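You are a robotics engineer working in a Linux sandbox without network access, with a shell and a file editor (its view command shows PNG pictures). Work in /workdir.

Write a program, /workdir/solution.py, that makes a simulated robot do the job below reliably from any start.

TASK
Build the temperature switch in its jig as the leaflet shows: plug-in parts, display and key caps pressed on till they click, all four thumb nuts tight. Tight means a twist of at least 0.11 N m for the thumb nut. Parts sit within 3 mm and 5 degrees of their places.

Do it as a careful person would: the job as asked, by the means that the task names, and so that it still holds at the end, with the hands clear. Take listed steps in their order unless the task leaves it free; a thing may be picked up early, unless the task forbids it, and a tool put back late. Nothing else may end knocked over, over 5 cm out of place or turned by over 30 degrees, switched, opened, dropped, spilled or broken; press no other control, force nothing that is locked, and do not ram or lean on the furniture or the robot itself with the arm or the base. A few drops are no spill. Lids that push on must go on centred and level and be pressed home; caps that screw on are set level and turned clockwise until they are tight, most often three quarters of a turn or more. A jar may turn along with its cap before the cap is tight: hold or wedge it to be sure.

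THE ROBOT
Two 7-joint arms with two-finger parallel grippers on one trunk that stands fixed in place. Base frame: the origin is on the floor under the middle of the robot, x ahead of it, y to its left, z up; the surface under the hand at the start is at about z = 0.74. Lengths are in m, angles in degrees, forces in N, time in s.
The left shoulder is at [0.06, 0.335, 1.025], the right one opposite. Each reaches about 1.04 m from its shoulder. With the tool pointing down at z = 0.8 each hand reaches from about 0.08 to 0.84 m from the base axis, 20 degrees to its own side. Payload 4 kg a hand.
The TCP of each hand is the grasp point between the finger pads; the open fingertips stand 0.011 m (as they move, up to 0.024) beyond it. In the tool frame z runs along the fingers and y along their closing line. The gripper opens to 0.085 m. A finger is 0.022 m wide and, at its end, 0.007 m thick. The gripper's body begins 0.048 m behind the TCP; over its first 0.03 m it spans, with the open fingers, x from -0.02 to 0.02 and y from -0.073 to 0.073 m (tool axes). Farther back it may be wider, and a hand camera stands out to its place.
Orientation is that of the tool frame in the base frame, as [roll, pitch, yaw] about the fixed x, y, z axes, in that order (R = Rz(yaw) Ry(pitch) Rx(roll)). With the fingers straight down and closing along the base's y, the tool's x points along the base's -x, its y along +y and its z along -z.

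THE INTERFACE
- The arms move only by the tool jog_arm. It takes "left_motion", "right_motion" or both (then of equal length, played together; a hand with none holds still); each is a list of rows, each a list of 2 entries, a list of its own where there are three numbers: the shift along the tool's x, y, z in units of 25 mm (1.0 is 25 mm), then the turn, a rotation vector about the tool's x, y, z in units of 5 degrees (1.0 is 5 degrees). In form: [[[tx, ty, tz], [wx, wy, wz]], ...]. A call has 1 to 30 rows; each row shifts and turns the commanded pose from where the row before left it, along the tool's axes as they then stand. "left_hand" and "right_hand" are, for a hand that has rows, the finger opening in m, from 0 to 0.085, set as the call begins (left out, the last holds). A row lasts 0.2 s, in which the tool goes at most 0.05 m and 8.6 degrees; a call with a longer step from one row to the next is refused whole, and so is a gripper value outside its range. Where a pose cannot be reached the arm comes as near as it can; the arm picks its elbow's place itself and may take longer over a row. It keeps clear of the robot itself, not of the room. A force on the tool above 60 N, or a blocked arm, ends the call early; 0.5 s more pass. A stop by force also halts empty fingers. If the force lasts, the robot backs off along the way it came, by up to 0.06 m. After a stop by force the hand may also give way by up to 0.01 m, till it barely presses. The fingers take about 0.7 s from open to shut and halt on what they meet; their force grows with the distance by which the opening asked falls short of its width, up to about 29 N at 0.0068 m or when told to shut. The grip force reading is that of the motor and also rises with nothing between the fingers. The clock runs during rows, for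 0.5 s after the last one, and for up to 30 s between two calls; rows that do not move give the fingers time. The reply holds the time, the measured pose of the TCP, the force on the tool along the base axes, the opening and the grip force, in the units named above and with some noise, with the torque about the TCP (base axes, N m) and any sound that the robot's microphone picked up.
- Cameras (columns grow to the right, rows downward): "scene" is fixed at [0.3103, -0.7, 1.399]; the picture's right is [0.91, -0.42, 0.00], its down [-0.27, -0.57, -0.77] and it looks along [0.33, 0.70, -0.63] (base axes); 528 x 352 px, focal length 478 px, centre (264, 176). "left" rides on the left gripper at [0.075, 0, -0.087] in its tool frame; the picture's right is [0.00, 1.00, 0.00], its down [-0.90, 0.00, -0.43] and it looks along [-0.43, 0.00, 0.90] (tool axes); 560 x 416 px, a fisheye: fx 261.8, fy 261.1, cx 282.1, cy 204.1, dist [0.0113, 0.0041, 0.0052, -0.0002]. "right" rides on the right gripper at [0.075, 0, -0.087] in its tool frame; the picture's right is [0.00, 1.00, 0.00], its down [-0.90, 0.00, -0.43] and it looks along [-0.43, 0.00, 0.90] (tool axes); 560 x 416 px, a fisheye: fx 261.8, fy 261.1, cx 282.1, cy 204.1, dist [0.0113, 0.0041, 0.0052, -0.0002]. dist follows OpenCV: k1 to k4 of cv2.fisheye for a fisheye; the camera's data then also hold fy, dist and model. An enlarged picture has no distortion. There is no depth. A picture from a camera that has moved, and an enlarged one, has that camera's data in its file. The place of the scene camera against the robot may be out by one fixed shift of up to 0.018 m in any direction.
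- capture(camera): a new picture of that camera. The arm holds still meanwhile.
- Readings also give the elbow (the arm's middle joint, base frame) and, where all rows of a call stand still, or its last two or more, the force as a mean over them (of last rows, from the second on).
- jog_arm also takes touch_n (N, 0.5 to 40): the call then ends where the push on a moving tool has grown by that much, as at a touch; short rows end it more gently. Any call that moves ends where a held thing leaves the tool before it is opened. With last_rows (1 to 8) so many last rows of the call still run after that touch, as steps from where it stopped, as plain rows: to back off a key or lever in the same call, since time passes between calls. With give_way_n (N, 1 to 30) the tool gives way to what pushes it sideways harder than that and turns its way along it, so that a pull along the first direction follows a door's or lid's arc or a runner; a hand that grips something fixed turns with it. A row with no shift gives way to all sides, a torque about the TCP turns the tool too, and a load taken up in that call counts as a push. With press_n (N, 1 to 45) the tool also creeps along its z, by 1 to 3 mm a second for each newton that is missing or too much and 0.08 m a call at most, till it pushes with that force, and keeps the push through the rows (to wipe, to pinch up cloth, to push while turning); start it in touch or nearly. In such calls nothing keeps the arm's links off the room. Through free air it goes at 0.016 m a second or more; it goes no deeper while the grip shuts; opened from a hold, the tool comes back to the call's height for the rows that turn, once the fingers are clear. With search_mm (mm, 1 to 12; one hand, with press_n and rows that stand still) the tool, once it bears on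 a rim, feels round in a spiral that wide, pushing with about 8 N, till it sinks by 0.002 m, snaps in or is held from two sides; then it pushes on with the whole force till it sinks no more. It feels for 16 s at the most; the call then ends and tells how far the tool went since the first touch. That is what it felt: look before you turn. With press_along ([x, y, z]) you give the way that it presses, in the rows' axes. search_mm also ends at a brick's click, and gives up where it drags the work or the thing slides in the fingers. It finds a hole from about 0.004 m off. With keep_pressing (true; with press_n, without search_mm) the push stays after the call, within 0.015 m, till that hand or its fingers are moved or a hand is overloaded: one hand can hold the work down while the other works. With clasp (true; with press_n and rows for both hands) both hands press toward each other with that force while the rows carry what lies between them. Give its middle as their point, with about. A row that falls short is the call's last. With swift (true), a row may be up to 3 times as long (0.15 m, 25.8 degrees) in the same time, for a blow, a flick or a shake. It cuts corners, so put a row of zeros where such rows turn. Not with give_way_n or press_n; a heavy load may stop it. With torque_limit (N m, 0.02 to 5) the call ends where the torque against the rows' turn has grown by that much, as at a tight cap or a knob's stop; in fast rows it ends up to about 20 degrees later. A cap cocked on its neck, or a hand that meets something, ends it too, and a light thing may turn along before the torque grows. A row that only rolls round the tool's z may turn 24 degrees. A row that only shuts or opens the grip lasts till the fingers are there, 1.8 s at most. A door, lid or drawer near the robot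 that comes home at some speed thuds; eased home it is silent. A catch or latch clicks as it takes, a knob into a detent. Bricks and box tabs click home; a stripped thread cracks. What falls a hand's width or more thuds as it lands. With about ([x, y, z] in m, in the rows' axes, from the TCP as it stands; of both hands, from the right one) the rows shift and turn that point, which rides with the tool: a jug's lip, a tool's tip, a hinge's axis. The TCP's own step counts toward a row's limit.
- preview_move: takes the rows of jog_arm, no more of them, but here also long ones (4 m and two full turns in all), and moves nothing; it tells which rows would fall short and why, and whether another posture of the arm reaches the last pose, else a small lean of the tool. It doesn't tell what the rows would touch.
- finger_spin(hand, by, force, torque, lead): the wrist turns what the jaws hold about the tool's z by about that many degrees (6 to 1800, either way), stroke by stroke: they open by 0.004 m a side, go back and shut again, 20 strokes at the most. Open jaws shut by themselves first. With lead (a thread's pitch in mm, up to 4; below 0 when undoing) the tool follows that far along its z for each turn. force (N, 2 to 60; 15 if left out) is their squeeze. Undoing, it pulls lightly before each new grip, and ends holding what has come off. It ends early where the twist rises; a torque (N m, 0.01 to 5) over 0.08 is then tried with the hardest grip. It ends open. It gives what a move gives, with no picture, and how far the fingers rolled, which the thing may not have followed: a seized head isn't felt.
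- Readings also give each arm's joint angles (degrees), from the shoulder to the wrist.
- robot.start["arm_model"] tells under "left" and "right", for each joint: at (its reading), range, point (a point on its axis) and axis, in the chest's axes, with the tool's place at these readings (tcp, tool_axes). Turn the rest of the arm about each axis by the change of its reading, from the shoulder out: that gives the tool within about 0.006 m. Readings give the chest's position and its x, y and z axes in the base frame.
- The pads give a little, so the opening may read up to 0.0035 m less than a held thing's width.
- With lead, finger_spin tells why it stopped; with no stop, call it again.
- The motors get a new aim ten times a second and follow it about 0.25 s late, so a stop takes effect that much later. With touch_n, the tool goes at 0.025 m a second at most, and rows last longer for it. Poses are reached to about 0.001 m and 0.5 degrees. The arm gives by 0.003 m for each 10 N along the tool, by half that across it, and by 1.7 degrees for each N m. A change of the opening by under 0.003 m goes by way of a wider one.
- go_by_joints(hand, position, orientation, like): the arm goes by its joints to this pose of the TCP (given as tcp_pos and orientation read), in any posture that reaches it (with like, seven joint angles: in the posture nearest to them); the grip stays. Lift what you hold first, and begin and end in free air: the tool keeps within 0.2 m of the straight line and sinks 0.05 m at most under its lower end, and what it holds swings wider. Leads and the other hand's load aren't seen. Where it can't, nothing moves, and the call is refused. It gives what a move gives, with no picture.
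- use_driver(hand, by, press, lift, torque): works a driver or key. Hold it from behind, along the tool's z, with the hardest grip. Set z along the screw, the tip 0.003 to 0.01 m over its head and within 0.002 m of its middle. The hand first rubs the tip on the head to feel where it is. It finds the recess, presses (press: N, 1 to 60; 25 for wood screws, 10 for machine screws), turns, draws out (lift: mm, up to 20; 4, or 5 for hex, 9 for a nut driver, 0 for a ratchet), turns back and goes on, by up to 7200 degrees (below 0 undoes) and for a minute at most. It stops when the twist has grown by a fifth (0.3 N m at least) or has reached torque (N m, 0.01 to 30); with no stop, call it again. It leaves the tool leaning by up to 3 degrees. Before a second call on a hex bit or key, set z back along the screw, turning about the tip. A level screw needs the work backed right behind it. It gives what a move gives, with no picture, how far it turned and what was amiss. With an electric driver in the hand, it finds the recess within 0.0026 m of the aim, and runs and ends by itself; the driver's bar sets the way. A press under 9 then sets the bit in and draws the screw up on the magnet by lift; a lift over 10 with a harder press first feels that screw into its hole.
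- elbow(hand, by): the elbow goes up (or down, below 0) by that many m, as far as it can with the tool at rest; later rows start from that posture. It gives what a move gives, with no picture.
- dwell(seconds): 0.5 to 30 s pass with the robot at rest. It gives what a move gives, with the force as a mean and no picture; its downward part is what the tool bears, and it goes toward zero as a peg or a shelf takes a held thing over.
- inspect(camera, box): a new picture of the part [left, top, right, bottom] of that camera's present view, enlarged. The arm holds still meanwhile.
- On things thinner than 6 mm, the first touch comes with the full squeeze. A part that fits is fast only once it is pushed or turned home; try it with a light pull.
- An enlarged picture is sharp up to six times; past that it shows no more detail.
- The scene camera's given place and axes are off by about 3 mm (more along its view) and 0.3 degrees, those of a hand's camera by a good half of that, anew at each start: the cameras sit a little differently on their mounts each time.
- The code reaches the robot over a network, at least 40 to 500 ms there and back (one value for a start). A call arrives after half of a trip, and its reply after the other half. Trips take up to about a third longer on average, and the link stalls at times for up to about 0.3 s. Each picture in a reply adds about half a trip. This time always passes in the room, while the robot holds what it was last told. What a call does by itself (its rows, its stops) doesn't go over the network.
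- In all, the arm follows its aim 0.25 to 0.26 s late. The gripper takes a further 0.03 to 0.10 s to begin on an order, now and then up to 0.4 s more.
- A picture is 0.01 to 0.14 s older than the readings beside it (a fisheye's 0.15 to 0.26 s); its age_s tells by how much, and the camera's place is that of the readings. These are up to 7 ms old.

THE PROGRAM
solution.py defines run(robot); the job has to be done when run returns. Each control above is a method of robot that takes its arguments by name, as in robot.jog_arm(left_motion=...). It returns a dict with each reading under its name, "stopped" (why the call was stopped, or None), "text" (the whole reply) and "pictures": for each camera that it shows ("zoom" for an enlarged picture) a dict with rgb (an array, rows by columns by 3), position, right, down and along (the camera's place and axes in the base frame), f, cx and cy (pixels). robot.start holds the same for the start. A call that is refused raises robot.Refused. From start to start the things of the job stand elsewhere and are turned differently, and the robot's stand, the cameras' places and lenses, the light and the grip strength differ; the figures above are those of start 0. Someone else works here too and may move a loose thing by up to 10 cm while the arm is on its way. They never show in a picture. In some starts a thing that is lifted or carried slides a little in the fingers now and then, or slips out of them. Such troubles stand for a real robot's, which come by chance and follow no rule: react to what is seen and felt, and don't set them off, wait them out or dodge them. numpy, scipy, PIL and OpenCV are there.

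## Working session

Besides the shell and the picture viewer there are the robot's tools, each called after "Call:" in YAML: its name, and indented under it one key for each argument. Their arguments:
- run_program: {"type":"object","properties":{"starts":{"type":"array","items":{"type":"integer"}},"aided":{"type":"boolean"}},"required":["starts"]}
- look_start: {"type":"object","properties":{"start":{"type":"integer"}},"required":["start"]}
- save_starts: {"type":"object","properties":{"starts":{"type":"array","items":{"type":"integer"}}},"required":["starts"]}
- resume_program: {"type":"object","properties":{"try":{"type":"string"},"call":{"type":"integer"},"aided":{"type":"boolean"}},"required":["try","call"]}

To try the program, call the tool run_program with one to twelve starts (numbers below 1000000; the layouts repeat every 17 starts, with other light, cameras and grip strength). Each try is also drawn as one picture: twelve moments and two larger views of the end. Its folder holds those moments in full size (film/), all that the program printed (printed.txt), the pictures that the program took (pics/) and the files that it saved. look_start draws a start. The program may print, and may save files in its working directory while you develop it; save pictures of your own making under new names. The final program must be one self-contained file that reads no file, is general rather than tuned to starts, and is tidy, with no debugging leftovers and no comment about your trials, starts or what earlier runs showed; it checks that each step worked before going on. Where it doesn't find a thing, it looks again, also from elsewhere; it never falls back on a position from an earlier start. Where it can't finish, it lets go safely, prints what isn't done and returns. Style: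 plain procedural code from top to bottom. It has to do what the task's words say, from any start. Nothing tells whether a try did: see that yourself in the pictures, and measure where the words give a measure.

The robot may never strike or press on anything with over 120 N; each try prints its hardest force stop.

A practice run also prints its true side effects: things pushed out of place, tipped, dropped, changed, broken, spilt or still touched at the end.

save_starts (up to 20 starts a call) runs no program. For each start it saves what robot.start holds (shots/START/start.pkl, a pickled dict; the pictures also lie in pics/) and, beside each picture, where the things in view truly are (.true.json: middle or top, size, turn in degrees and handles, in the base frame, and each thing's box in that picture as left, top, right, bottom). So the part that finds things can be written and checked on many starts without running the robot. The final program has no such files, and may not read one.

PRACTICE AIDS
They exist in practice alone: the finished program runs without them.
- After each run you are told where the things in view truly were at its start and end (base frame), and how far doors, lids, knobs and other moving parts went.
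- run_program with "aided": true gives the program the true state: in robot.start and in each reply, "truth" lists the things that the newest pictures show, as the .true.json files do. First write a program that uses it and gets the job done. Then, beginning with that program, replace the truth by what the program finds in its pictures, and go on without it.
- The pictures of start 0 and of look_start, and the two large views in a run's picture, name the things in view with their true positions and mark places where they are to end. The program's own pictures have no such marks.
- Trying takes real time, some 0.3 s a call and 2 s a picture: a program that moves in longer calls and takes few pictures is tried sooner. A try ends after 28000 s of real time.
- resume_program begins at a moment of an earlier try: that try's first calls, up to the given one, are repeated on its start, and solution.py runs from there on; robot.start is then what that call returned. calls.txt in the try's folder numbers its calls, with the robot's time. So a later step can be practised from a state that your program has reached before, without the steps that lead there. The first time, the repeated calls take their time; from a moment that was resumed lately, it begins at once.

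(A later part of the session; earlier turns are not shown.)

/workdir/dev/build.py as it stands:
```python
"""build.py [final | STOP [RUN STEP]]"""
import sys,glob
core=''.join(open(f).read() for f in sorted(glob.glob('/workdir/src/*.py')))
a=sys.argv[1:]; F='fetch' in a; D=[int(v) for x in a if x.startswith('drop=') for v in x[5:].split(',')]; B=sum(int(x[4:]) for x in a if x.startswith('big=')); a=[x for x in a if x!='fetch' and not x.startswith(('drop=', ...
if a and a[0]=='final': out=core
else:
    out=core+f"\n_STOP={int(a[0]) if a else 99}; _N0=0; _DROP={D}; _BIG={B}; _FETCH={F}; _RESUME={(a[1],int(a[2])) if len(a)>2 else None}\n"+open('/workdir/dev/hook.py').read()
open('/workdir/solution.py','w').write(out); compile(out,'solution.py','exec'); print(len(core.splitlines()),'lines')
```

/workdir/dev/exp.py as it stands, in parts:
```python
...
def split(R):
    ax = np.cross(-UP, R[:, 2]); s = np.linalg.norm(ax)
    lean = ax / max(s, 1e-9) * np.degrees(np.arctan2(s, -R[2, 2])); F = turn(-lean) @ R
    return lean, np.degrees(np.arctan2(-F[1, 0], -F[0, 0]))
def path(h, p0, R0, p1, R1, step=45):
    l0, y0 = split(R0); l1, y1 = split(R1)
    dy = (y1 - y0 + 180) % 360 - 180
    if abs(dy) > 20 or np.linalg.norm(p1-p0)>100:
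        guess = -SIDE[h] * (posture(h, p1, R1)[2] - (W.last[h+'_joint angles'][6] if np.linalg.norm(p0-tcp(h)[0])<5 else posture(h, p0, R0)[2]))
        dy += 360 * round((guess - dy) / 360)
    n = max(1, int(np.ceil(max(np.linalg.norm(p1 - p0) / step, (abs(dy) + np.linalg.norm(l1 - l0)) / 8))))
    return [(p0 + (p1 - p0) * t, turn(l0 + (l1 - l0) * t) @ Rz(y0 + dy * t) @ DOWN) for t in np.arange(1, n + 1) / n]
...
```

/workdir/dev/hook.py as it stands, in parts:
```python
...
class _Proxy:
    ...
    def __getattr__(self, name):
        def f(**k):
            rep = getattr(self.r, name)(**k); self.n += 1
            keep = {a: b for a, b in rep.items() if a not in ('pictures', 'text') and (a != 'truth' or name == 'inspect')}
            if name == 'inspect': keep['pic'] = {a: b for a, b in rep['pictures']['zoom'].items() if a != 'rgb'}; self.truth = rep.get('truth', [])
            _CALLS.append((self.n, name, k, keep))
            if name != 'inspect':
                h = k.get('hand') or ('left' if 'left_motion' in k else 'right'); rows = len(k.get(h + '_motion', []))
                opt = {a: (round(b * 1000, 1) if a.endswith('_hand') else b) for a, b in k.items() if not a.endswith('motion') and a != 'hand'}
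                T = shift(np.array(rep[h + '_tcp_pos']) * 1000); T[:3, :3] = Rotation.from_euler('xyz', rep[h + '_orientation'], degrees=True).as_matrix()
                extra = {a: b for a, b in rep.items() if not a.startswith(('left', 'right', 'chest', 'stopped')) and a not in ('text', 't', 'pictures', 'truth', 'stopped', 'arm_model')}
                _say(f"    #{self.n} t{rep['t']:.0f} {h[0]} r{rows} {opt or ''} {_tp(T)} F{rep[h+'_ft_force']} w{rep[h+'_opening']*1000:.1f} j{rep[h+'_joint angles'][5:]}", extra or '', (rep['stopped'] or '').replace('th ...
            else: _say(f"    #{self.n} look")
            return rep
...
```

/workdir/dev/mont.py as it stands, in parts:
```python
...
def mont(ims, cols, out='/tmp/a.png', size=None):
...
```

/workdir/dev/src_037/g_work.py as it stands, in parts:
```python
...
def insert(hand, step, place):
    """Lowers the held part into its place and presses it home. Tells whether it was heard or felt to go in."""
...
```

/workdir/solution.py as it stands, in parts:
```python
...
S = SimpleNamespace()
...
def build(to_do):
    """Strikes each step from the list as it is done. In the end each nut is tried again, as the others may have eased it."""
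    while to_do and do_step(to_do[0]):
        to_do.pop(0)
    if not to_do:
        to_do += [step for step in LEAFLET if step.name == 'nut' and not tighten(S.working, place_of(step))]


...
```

View /workdir/runs/037_start77/film.png

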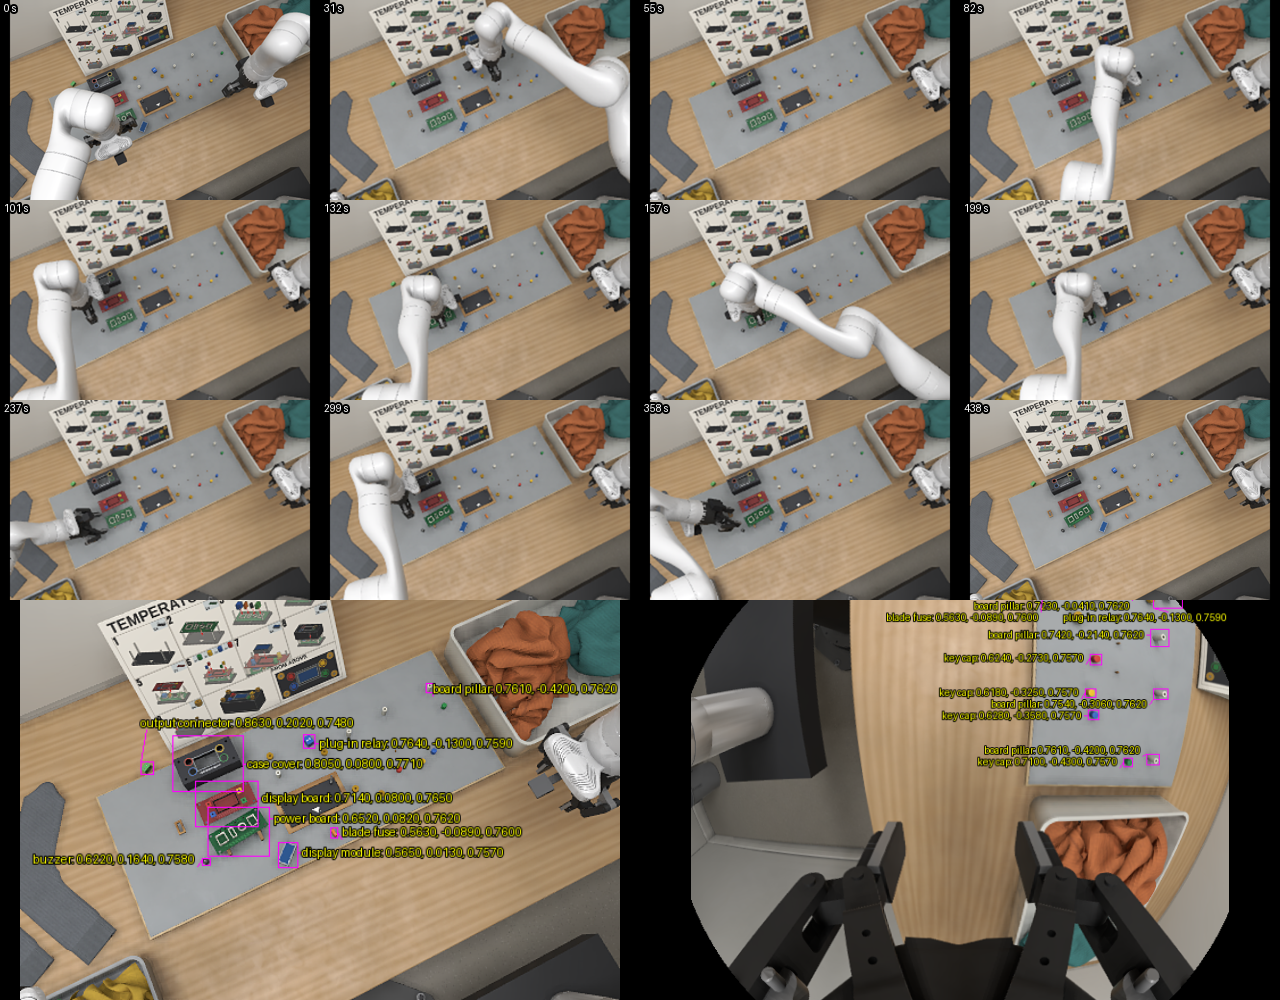

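View /workdir/runs/037_start74/film.png

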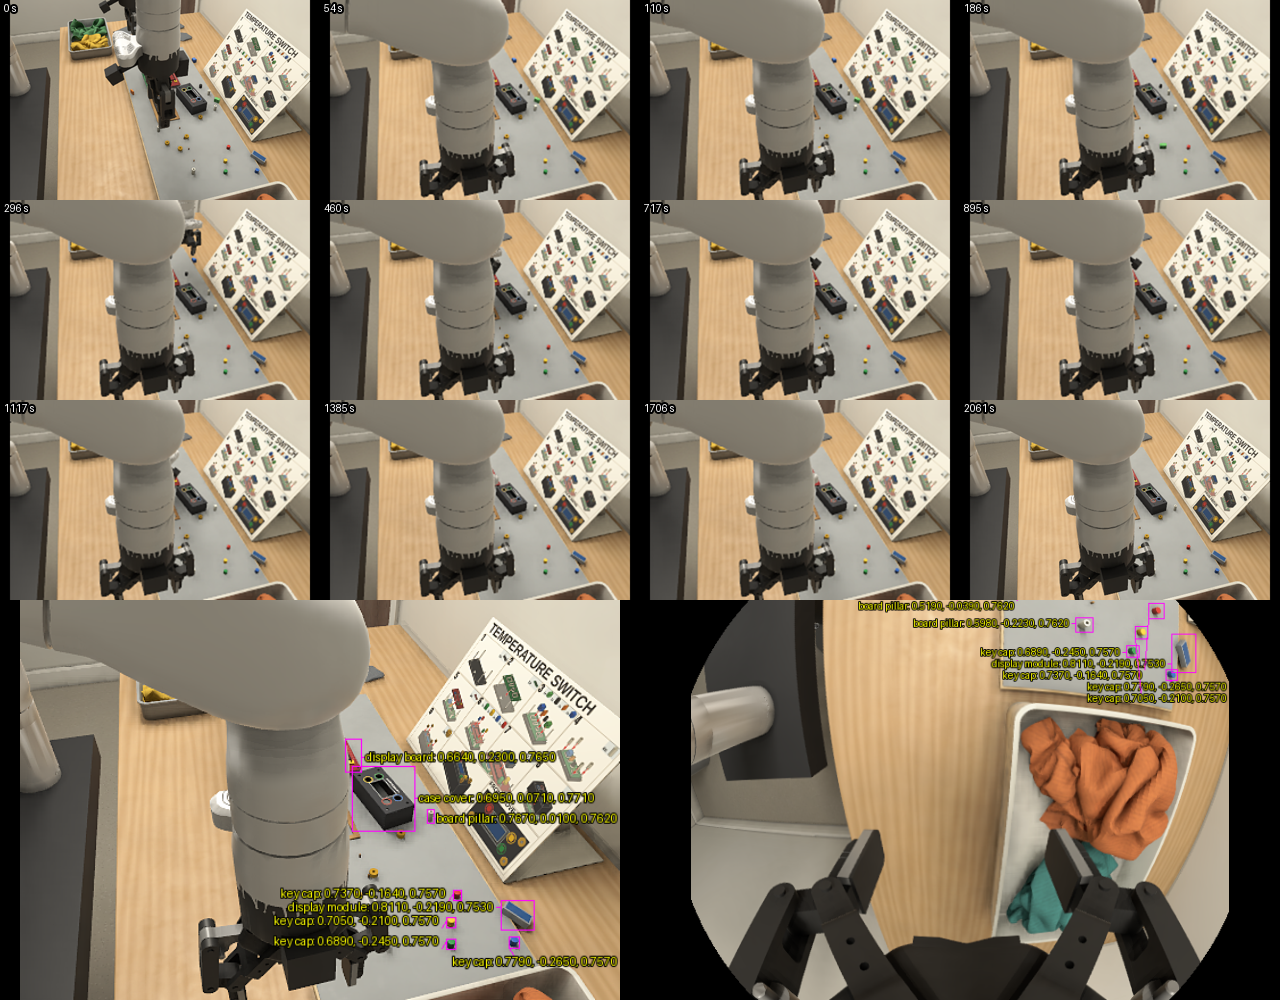

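```bash
cd /workdir; ls runs/037_start77 runs/037_start77/pics | head -150 | tr '\n' ' '; echo; cat runs/037_start77/calls.txt | awk '{printf "%s:%s:%s ", $1,$2,substr($4,1,3)}'; echo; cat dev/lib.py; cat dev/mont.py
```

```text
runs/037_start77: calls.txt film film.png pics printed.txt solution.py  runs/037_start77/pics: 000_left.json 000_left.png 000_right.json 000_right.png 000_scene.json 000_scene.png 005_zoom.json 005_zoom.png 006_zoom.json 006_zoom.png 009_zoom.json 009_zoom.png 010_zoom.json 010_zoom.png 014_zoom.json 014_zoom.png 015_zoom.json 015_zoom.png 017_zoom.json 017_zoom.png 018_zoom.json 018_zoom.png 021_zoom.json 021_zoom.png 023_zoom.json 023_zoom.png 026_zoom.json 026_zoom.png 028_zoom.json 028_zoom.png 031_zoom.json 031_zoom.png 035_zoom.json 035_zoom.png 038_zoom.json 038_zoom.png 040_zoom.json 040_zoom.png 043_zoom.json 043_zoom.png 045_zoom.json 045_zoom.png 054_zoom.json 054_zoom.png 056_zoom.json 056_zoom.png 059_zoom.json 059_zoom.png 061_zoom.json 061_zoom.png 065_zoom.json 065_zoom.png 074_zoom.json 074_zoom.png 076_zoom.json 076_zoom.png 080_zoom.json 080_zoom.png 088_zoom.json 088_zoom.png 091_zoom.json 091_zoom.png 096_zoom.json 096_zoom.png 102_zoom.json 102_zoom.png 105_zoom.json 105_zoom.png 109_zoom.json 109_zoom.png 119_zoom.json 119_zoom.png 121_zoom.json 121_zoom.png 125_zoom.json 125_zoom.png 133_zoom.json 133_zoom.png 135_zoom.json 135_zoom.png 139_zoom.json 139_zoom.png 147_zoom.json 147_zoom.png 149_zoom.json 149_zoom.png 152_zoom.json 152_zoom.png 156_zoom.json 156_zoom.png 158_zoom.json 158_zoom.png 163_zoom.json 163_zoom.png 168_zoom.json 168_zoom.png 170_zoom.json 170_zoom.png 173_zoom.json 173_zoom.png 177_zoom.json 177_zoom.png 179_zoom.json 179_zoom.png 183_zoom.json 183_zoom.png 188_zoom.json 188_zoom.png 190_zoom.json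 190_zoom.png 195_zoom.json 195_zoom.png 199_zoom.json 199_zoom.png 202_zoom.json 202_zoom.png 205_zoom.json 205_zoom.png 208_zoom.json 208_zoom.png 210_zoom.json 210_zoom.png 214_zoom.json 214_zoom.png 217_zoom.json 217_zoom.png 219_zoom.json 219_zoom.png 224_zoom.json 224_zoom.png 
1:3.5:jog 2:7.0:jog 3:10.4:jog 4:10.6:ins 5:11.0:ins 6:14.1:jog 7:14.4:ins 8:14.7:ins 9:17.2:jog 10:20.6:jog 11:20.8:ins 12:21.2:ins 13:24.3:jog 14:24.6:ins 15:24.9:ins 16:31.0:jog 17:31.2:ins 18:33.9:jog 19:34.2:ins 20:39.4:jog 21:39.6:ins 22:43.7:jog 23:44.0:ins 24:48.7:jog 25:49.0:ins 26:55.4:jog 27:59.7:jog 28:60.0:ins 29:62.7:jog 30:62.9:ins 31:66.6:jog 32:66.8:ins 33:71.0:jog 34:71.2:ins 35:75.9:jog 36:76.1:ins 37:81.6:jog 38:85.2:jog 39:88.1:jog 40:94.7:jog 41:95.0:ins 42:97.7:jog 43:97.9:ins 44:101.2:jog 45:101.5:ins 46:104.1:jog 47:104.4:ins 48:108.1:jog 49:111.0:jog 50:111.2:ins 51:113.7:jog 52:115.2:jog 53:116.9:jog 54:118.5:jog 55:120.8:jog 56:123.4:jog 57:123.7:ins 58:126.3:jog 59:126.6:ins 60:129.6:jog 61:132.4:jog 62:132.7:ins 63:135.2:jog 64:136.5:jog 65:138.3:jog 66:139.8:jog 67:142.2:jog 68:144.8:jog 69:145.0:ins 70:147.7:jog 71:147.9:ins 72:153.2:jog 73:157.1:jog 74:159.9:jog 75:160.2:ins 76:162.5:jog 77:169.8:jog 78:174.7:go_ 79:178.5:jog 80:178.7:ins 81:181.4:jog 82:181.7:ins 83:185.8:jog 84:188.6:jog 85:188.8:ins 86:191.3:jog 87:192.7:jog 88:194.0:jog 89:195.4:jog 90:197.2:jog 91:198.7:jog 92:201.1:jog 93:203.8:jog 94:204.1:ins 95:206.8:jog 96:207.0:ins 97:211.1:jog 98:213.8:jog 99:214.1:ins 100:216.6:jog 101:217.9:jog 102:219.7:jog 103:221.2:jog 104:223.6:jog 105:226.0:jog 106:226.2:ins 107:228.9:jog 108:229.2:ins 109:233.8:jog 110:237.1:jog 111:237.4:ins 112:239.9:jog 113:241.2:jog 114:243.2:jog 115:244.8:jog 116:247.1:jog 117:251.3:jog 118:251.5:ins 119:254.2:jog 120:254.5:ins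 121:259.7:jog 122:263.1:jog 123:263.3:ins 124:265.6:jog 125:269.8:jog 126:270.1:ins 127:272.8:jog 128:273.0:ins 129:281.8:jog 130:283.6:jog 131:286.9:jog 132:287.1:ins 133:289.4:jog 134:296.6:jog 135:299.2:jog 136:299.4:ins 137:302.1:jog 138:302.4:ins 139:307.7:jog 140:311.0:jog 141:311.2:ins 142:313.5:jog 143:317.5:jog 144:317.8:ins 145:320.4:jog 146:320.7:ins 147:328.9:jog 148:330.7:jog 149:334.1:jog 150:334.3:ins 151:336.8:jog 152:343.5:jog 153:345.9:jog 154:346.1:ins 155:348.8:jog 156:349.1:ins 157:358.1:jog 158:359.7:jog 159:362.9:jog 160:363.1:ins 161:365.5:jog 162:372.2:jog 163:374.4:jog 164:374.6:ins 165:377.4:jog 166:377.6:ins 167:382.4:jog 168:385.7:jog 169:385.9:ins 170:388.2:jog 171:392.8:jog 172:393.1:ins 173:395.8:jog 174:396.0:ins 175:400.8:jog 176:404.0:jog 177:404.2:ins 178:406.5:jog 179:410.3:jog 180:410.6:ins 181:413.2:jog 182:413.5:ins 183:421.8:jog 184:423.6:jog 185:426.9:jog 186:427.1:ins 187:429.5:jog 188:436.2:jog 189:438.2:jog 
import sys,glob,pickle,json,os,time
sys.path.insert(0,'/workdir/dev')
exec(''.join(open(f).read() for f in sorted(glob.glob('/workdir/src/*.py'))))
from mont import mont
np.set_printoptions(precision=2,suppress=True,linewidth=200)
def reset():
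    S.camera_on_tool={h:shift(75,0,-87)@turn(Y*-25.5)@turn(Z*90) for h in SIDE}; S.mount={h:np.eye(4) for h in SIDE}; S.cast={h:np.zeros(2) for h in SIDE}
reset()
def old_view(h,p):
    T=stated_camera(p)@inverse(S.camera_on_tool[h]); S.reply={h+'_tcp_pos':T[:3,3]/1000,h+'_orientation':Rotation.from_matrix(T[:3,:3]).as_euler('xyz',degrees=True)}
    return view_of(h,p)
def load(run):
    D=pickle.load(open(glob.glob(f'/workdir/runs/{run}*/data.pkl')[0],'rb'))
    for d in D:
        d['hand']=d.get('hand',d.get('h')); d['v']=old_view(d['hand'],d['pic']); d['v'].rgb=d['pic']['rgb']
    return D
def rgb_of(v): return v.rgb if hasattr(v,'rgb') else np.clip(np.exp(v.tones)-12,0,255).astype(np.uint8)
def draw(v,items,s=1.0,crop=None):
    im=cv2.resize(np.ascontiguousarray(rgb_of(v)[...,::-1]),None,fx=s,fy=s,interpolation=cv2.INTER_CUBIC)
    for part,pose in items:
        m=match_edges(part,pose,v,0.4); uv=pixels(v,carry(pose,m.points)); q=m.clear*np.exp(-(m.error/max(.3,1.2/m.scale))**2)
        for (u,w),g in zip(uv,q): cv2.circle(im,(int(round((u+.5)*s-.5)),int(round((w+.5)*s-.5))),1,(255,255,0) if g>.4 else (255,0,255),-1)
    if crop:
        part,pose=items[0]; c=(pixels(v,middle_of(part,pose))*s).astype(int); im=cv2.getRectSubPix(im,(crop,crop),(float(c[0]),float(c[1])))
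    return im
def face(v,pose,origin,ex,ey,half,px=0.05,grid=1):
    xs=np.arange(-half[0],half[0],px); ys=np.arange(half[1],-half[1],-px); A,B=np.meshgrid(xs,ys)
    uv=pixels(v,carry(pose,np.array(origin)+A[...,None]*ex+B[...,None]*ey)).astype(np.float32)
    im=cv2.remap(rgb_of(v),uv[...,0],uv[...,1],cv2.INTER_CUBIC)[...,::-1].copy()
    for k in np.arange(-80,81,grid):
        u=int(round((k+half[0])/px)); w=int(round((half[1]-k)/px)); L=14 if k%(5*grid)==0 else 6
        cv2.line(im,(u,0),(u,L),(0,255,255),1); cv2.line(im,(0,w),(L,w),(0,255,255),1)
        if k%(5*grid)==0: cv2.putText(im,str(k),(u-6,28),0,0.4,(0,255,255)); cv2.putText(im,str(k),(16,w+4),0,0.4,(0,255,255))
    return im
def pp(T): 
    return f"{T[:3,3].round(2)} tilt {angle_between(Z,T[:3,2]):.1f} yaw {np.degrees(np.arctan2(T[1,0],T[0,0])):.1f}"
def pm(): return {h:np.hstack([m[:3,3],rotation_of(m)]).round(2).tolist() for h,m in S.mount.items()}
def pic(run,n,hand='left'):
    f=glob.glob(f'/workdir/runs/{run}*/pics/{n:03d}_zoom.json')[0]; j=json.load(open(f)); j['rgb']=cv2.imread(f[:-4]+'png')[...,::-1].copy()
    v=old_view(hand,j); v.rgb=j['rgb']; return v
import gzip
class Run:
    """Pictures and states of a run made with the hook."""
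    def __init__(self,name):
        self.dir=min(glob.glob(f'/workdir/runs/{name}*'),key=len)
        self.calls=pickle.load(open(self.dir+'/calls.pkl','rb')) if os.path.exists(self.dir+'/calls.pkl') else []
        files=sorted(glob.glob(self.dir+'/pics/*_zoom.png'),key=lambda f:int(os.path.basename(f).split('_')[0])); ins=[c for c in self.calls if c[1]=='inspect']
        self.pics={c[0]:(f,c) for f,c in zip(files[len(files)-len(ins):],ins)}
    def view(self,n):
        self.reply(n); f,c=self.pics[n]; j=dict(c[3]['pic']); j['rgb']=cv2.imread(f)[...,::-1].copy(); v=view_of(c[2]['camera'],j); v.rgb=j['rgb']; v.truth=c[3].get('truth',[]); return v
    def views(self,a,b): return [self.view(n) for n in self.pics if a<=n<=b]
    def reply(self,n): S.reply=[c[3] for c in self.calls if c[0]<=n and c[1]!='inspect'][-1]
    def state(self,i):
        n,state=pickle.load(gzip.open(f'{self.dir}/state{i}.pkl.gz')); vars(S).update(state)
        S.built=[(MODELS[a],T) for a,T in S.built]; S.wall_distance=S.wall_distance.astype(np.float32)
        for v in S.assembly_views: v.tones=v.tones.astype(np.float32)
import sys, cv2, numpy as np
def mont(ims, cols, out='/tmp/a.png', size=None):
    ims=[cv2.imread(i) if isinstance(i,str) else i for i in ims]
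    if size: ims=[cv2.resize(i,(size,int(size*i.shape[0]/i.shape[1])),interpolation=cv2.INTER_AREA if size<i.shape[1] else cv2.INTER_CUBIC) for i in ims]
    h=max(i.shape[0] for i in ims); w=max(i.shape[1] for i in ims)
    rows=(len(ims)+cols-1)//cols
    o=np.zeros((rows*h,cols*w,3),np.uint8)
    for k,i in enumerate(ims):
        o[k//cols*h:k//cols*h+i.shape[0],k%cols*w:k%cols*w+i.shape[1]]=i
    cv2.imwrite(out,o)
if __name__=='__main__':
    a=sys.argv[1:]; size=None
    if a[1].isdigit(): size=int(a.pop(1))
    mont(a[1:],int(a[0]),size=size)
```

```bash
cd /workdir; python3 dev/mont.py 7 230 $(ls runs/037_start77/pics/*_zoom.png | sed -n 19,53p); cp /tmp/a.png /tmp/b.png; ls runs/037_start74/pics/*_zoom.png | wc -l; python3 - <<'E'
import glob,cv2,sys,os
sys.path.insert(0,'dev')
from mont import mont
F=sorted(glob.glob('runs/037_start74/pics/*_zoom.png'),key=lambda f:int(os.path.basename(f).split('_')[0]))[18:98]
ims=[]
for f in F:
    im=cv2.resize(cv2.imread(f),(190,190),interpolation=cv2.INTER_AREA); cv2.putText(im,os.path.basename(f)[:3],(2,14),0,0.5,(0,255,255),1); ims.append(im)
mont(ims,10)
E
```

```text
158
```

View /tmp/b.png

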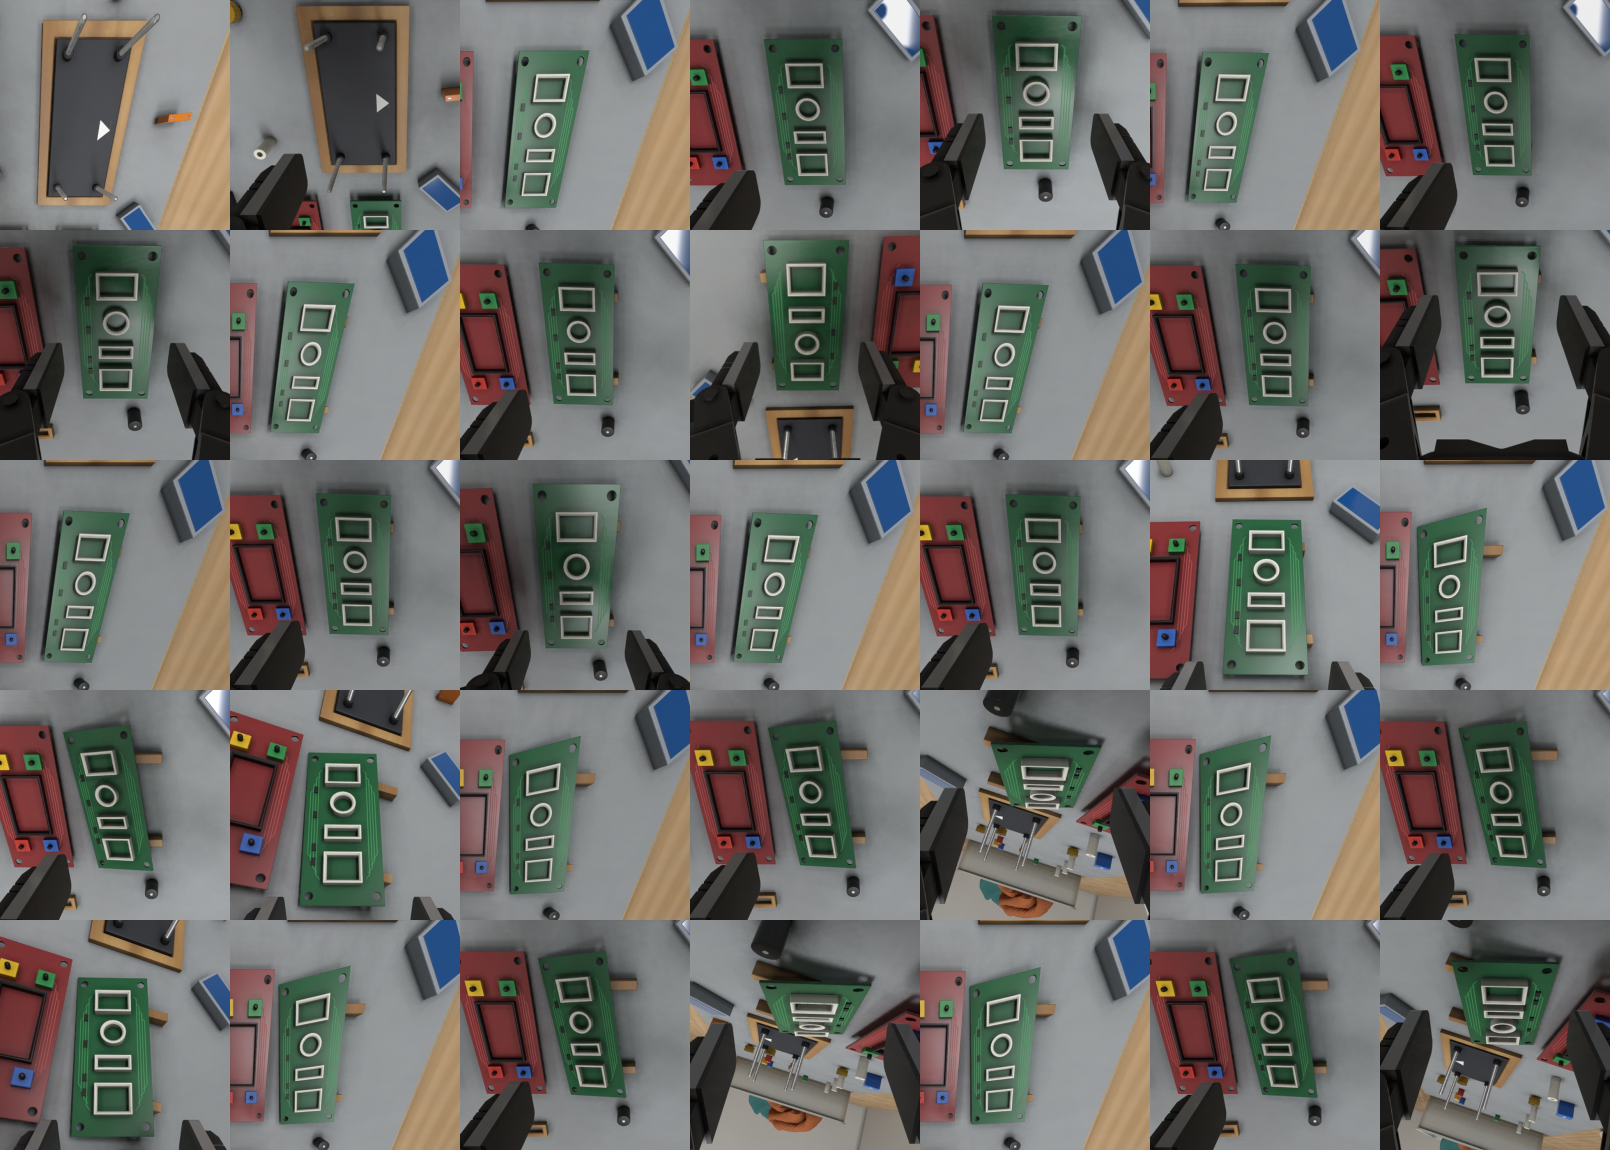

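View /tmp/a.png

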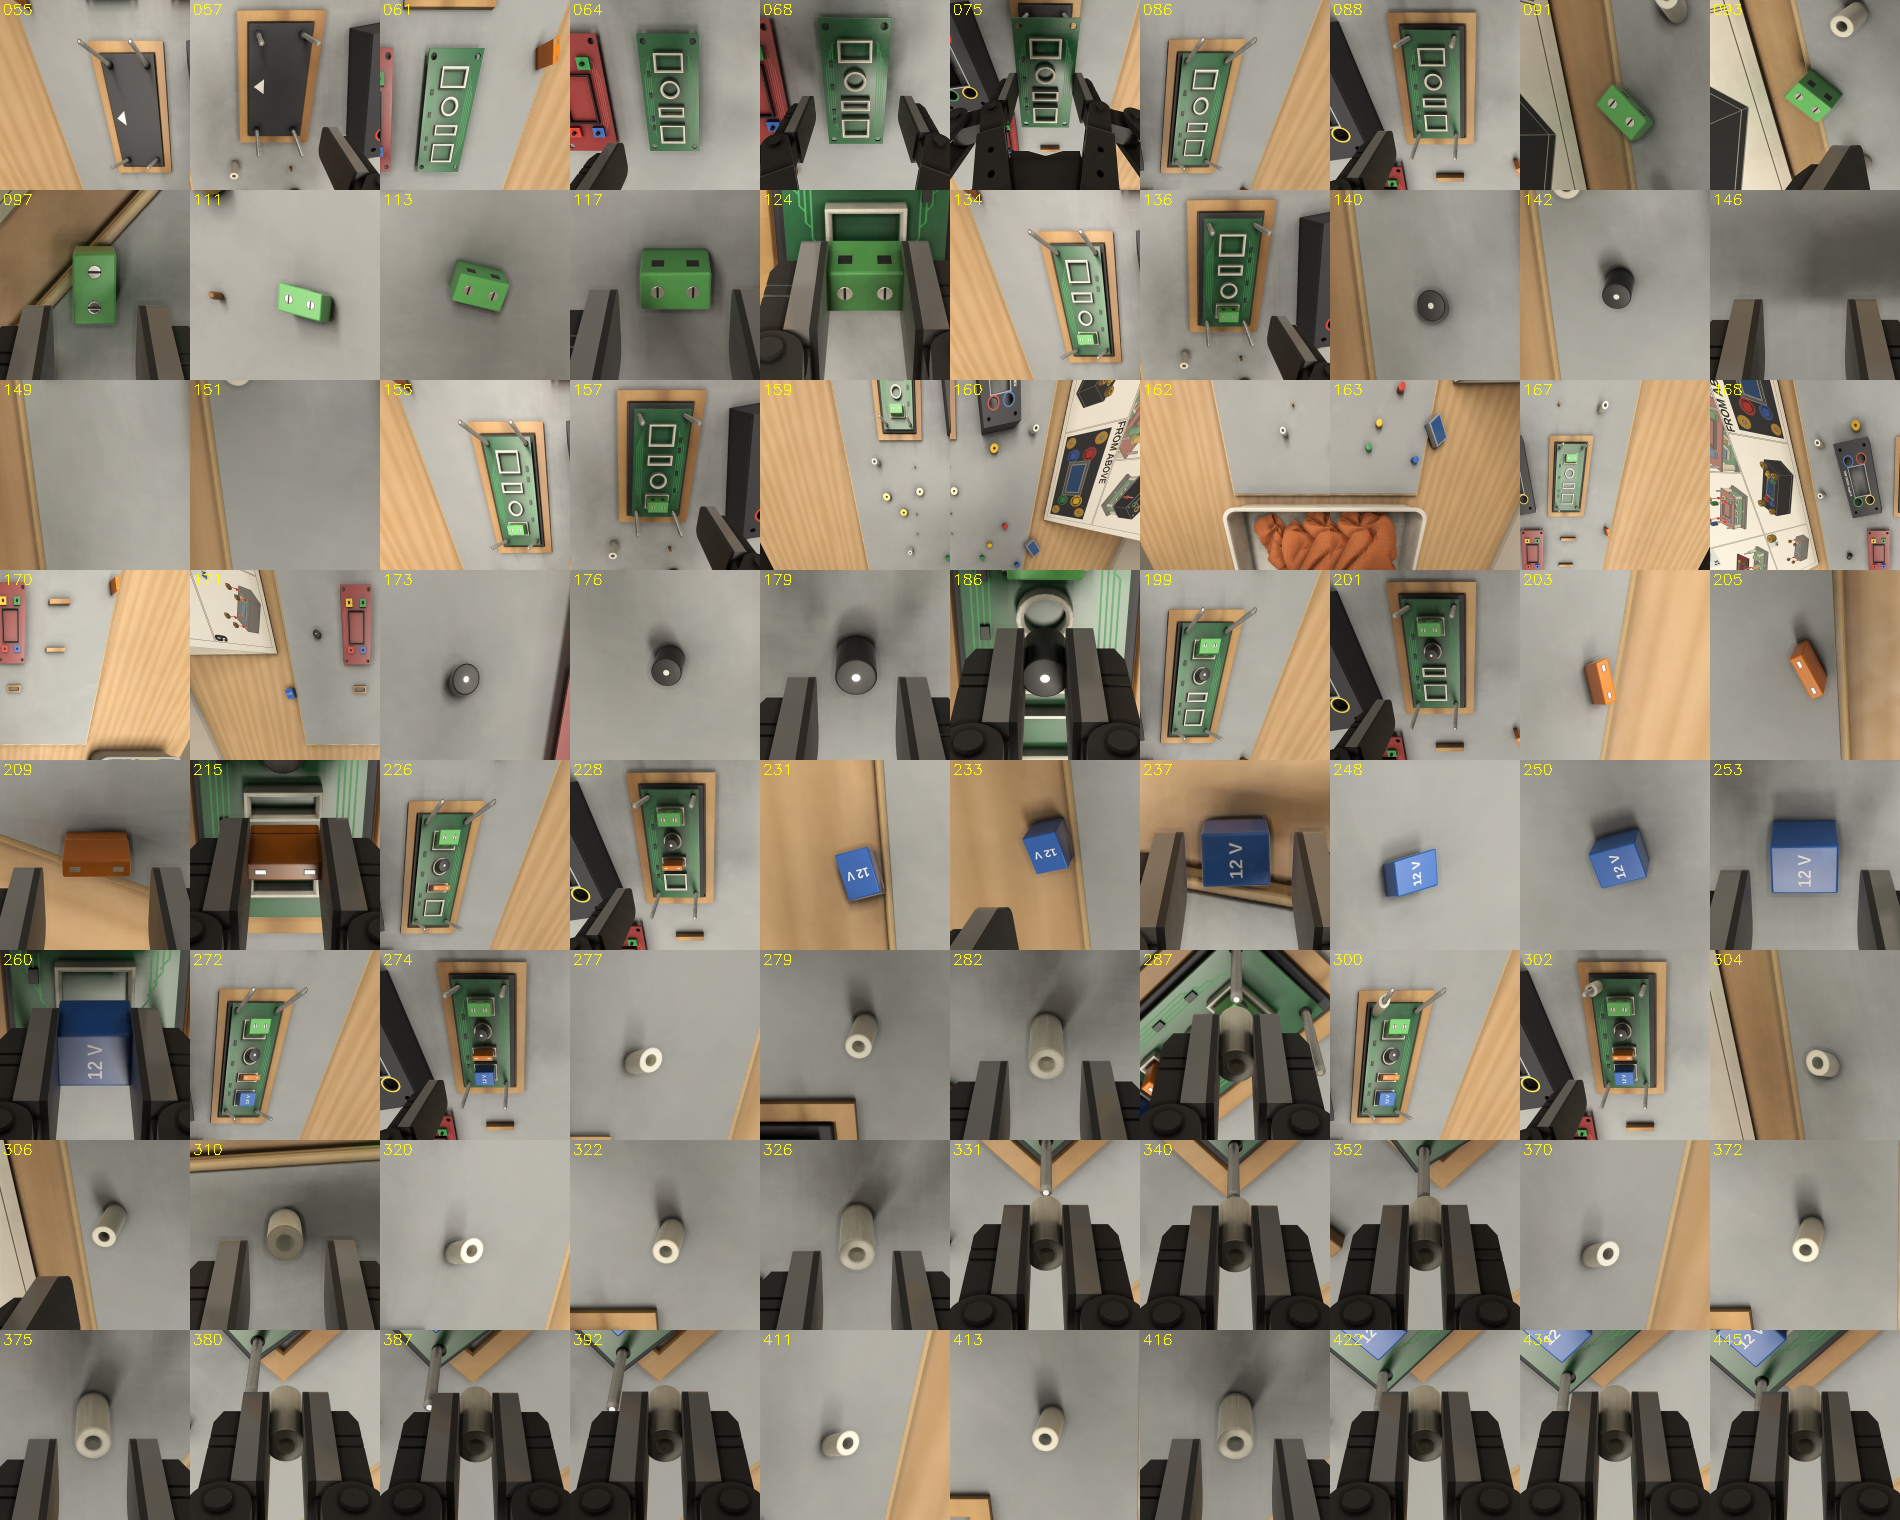

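```bash
cd /workdir; cp solution.py dev/final_037.py; python3 - <<'E'
s=open('dev/hook.py').read()
s=s.replace("""            rep = getattr(self.r, name)(**k); self.n += 1
""","""            if self.n >= _MAX or _MAX < 9999 and self.n > 75 and not S.built: raise RuntimeError('call limit')
            rep = getattr(self.r, name)(**k); self.n += 1
""")
open('dev/hook.py','w').write(s)
s=open('dev/build.py').read()
s=s.replace("a=[x for x in a if x!='fetch' and not x.startswith(('drop=','big='))]","M=min([9999]+[int(x[4:]) for x in a if x.startswith('max=')]); a=[x for x in a if x!='fetch' and not x.startswith(('drop=','big=','max='))]").replace("_N0=0;","_N0=0; _MAX={M};")
open('dev/build.py','w').write(s)
E
python3 dev/build.py max=330 7; grep -n "_MAX" solution.py | head -3
```

```text
1495 lines
1497:_STOP=7; _N0=0; _MAX=330; _DROP=[]; _BIG=0; _FETCH=False; _RESUME=None
1514:            if self.n >= _MAX or _MAX < 9999 and self.n > 75 and not S.built: raise RuntimeError('call limit')
```

Call:
run_program:
  starts: [74,77]
  aided: true

```text
start 74: the program ran to its end; ended at 584 s after 281 calls; force stops 0; side effects: none; picture: runs/038_start74/film.png
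truly, at the start (base frame, m): power board middle [0.58, 0.23, 0.763], turned -90.0 degrees; board pillar middle [0.778, 0.097, 0.762], turned -117.0 degrees; board pillar middle [0.543, -0.038, 0.762], turned -138.0 degrees; board pillar middle [0.767, 0.01, 0.762], turned 145.0 degrees; board pillar middle [0.598, -0.223, 0.762], turned -24.0 degrees; display board middle [0.664, 0.23, 0.765], turned -90.0 degrees; case cover middle [0.695, 0.071, 0.771], turned 100.0 degrees; plug-in relay middle [0.81, 0.343, 0.748], turned 12.0 degrees; blade fuse middle [0.494, 0.176, 0.76], turned -157.0 degrees; buzzer middle [0.764, 0.146, 0.758], turned 155.0 degrees; output connector middle [0.793, 0.051, 0.759], turned -138.0 degrees; display module middle [0.811, -0.219, 0.752], turned 129.0 degrees; key cap middle [0.737, -0.164, 0.757], turned -163.0 degrees; key cap middle [0.779, -0.265, 0.757], turned -82.0 degrees; key cap middle [0.705, -0.21, 0.757], turned 44.0 degrees; key cap middle [0.689, -0.245, 0.757], turned 69.0 degrees
truly, at the end (base frame, m): power board middle [0.59, 0.069, 0.765], turned -90.0 degrees; board pillar middle [0.569, 0.122, 0.775], turned -154.0 degrees; board pillar middle [0.611, 0.017, 0.775], turned -127.0 degrees; board pillar middle [0.767, 0.01, 0.762], turned 145.0 degrees; board pillar middle [0.598, -0.223, 0.762], turned -24.0 degrees; display board middle [0.664, 0.23, 0.765], turned -90.0 degrees; case cover middle [0.695, 0.071, 0.771], turned 100.0 degrees; plug-in relay middle [0.59, 0.104, 0.772], turned -90.0 degrees; blade fuse middle [0.59, 0.08, 0.773], turned 90.0 degrees; buzzer middle [0.59, 0.058, 0.771], turned 108.0 degrees; output connector middle [0.59, 0.034, 0.772], turned -90.0 degrees; display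 module middle [0.811, -0.219, 0.752], turned 129.0 degrees; key cap middle [0.737, -0.164, 0.757], turned -163.0 degrees; key cap middle [0.779, -0.265, 0.757], turned -82.0 degrees; key cap middle [0.705, -0.21, 0.757], turned 44.0 degrees; key cap middle [0.689, -0.245, 0.757], turned 69.0 degrees
Not done: pillar, pillar, display board, green cap, yellow cap, blue cap, red cap, display, cover, nut, nut, nut, nut

start 77: the program ran to its end; ended at 168 s after 76 calls; force stops 0; side effects: none; picture: runs/038_start77/film.png
truly, at the start (base frame, m): power board middle [0.63, 0.08, 0.763], turned -90.0 degrees; board pillar middle [0.742, -0.214, 0.762], turned -152.0 degrees; board pillar middle [0.754, -0.306, 0.762], turned -17.0 degrees; board pillar middle [0.761, -0.42, 0.762], turned -67.0 degrees; board pillar middle [0.723, -0.041, 0.762], turned 4.0 degrees; display board middle [0.714, 0.08, 0.765], turned -90.0 degrees; case cover middle [0.805, 0.08, 0.771], turned -90.0 degrees; plug-in relay middle [0.764, -0.13, 0.759], turned 99.0 degrees; blade fuse middle [0.563, -0.089, 0.76], turned -85.0 degrees; buzzer middle [0.622, 0.164, 0.758], turned -84.0 degrees; output connector middle [0.863, 0.202, 0.748], turned 30.0 degrees; display module middle [0.565, 0.013, 0.757], turned 133.0 degrees; key cap middle [0.624, -0.273, 0.757], turned 71.0 degrees; key cap middle [0.628, -0.358, 0.757], turned 126.0 degrees; key cap middle [0.618, -0.325, 0.757], turned 125.0 degrees; key cap middle [0.71, -0.43, 0.757], turned -143.0 degrees
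truly, at the end (base frame, m): power board middle [0.63, 0.08, 0.763], turned -90.0 degrees; board pillar middle [0.742, -0.214, 0.762], turned -152.0 degrees; board pillar middle [0.754, -0.306, 0.762], turned -17.0 degrees; board pillar middle [0.761, -0.42, 0.762], turned -67.0 degrees; board pillar middle [0.723, -0.041, 0.762], turned 4.0 degrees; display board middle [0.714, 0.08, 0.765], turned -90.0 degrees; case cover middle [0.805, 0.08, 0.771], turned -90.0 degrees; plug-in relay middle [0.764, -0.13, 0.759], turned 99.0 degrees; blade fuse middle [0.563, -0.089, 0.76], turned -85.0 degrees; buzzer middle [0.622, 0.164, 0.758], turned -84.0 degrees; output connector middle [0.863, 0.202, 0.748], turned 30.0 degrees; display module middle [0.565, 0.013, 0.757], turned 133.0 degrees; key cap middle [0.624, -0.273, 0.757], turned 71.0 degrees; key cap middle [0.628, -0.358, 0.757], turned 126.0 degrees; key cap middle [0.618, -0.325, 0.757], turned 125.0 degrees; key cap middle [0.71, -0.43, 0.757], turned -143.0 degrees
EXC RuntimeError: call limit
```

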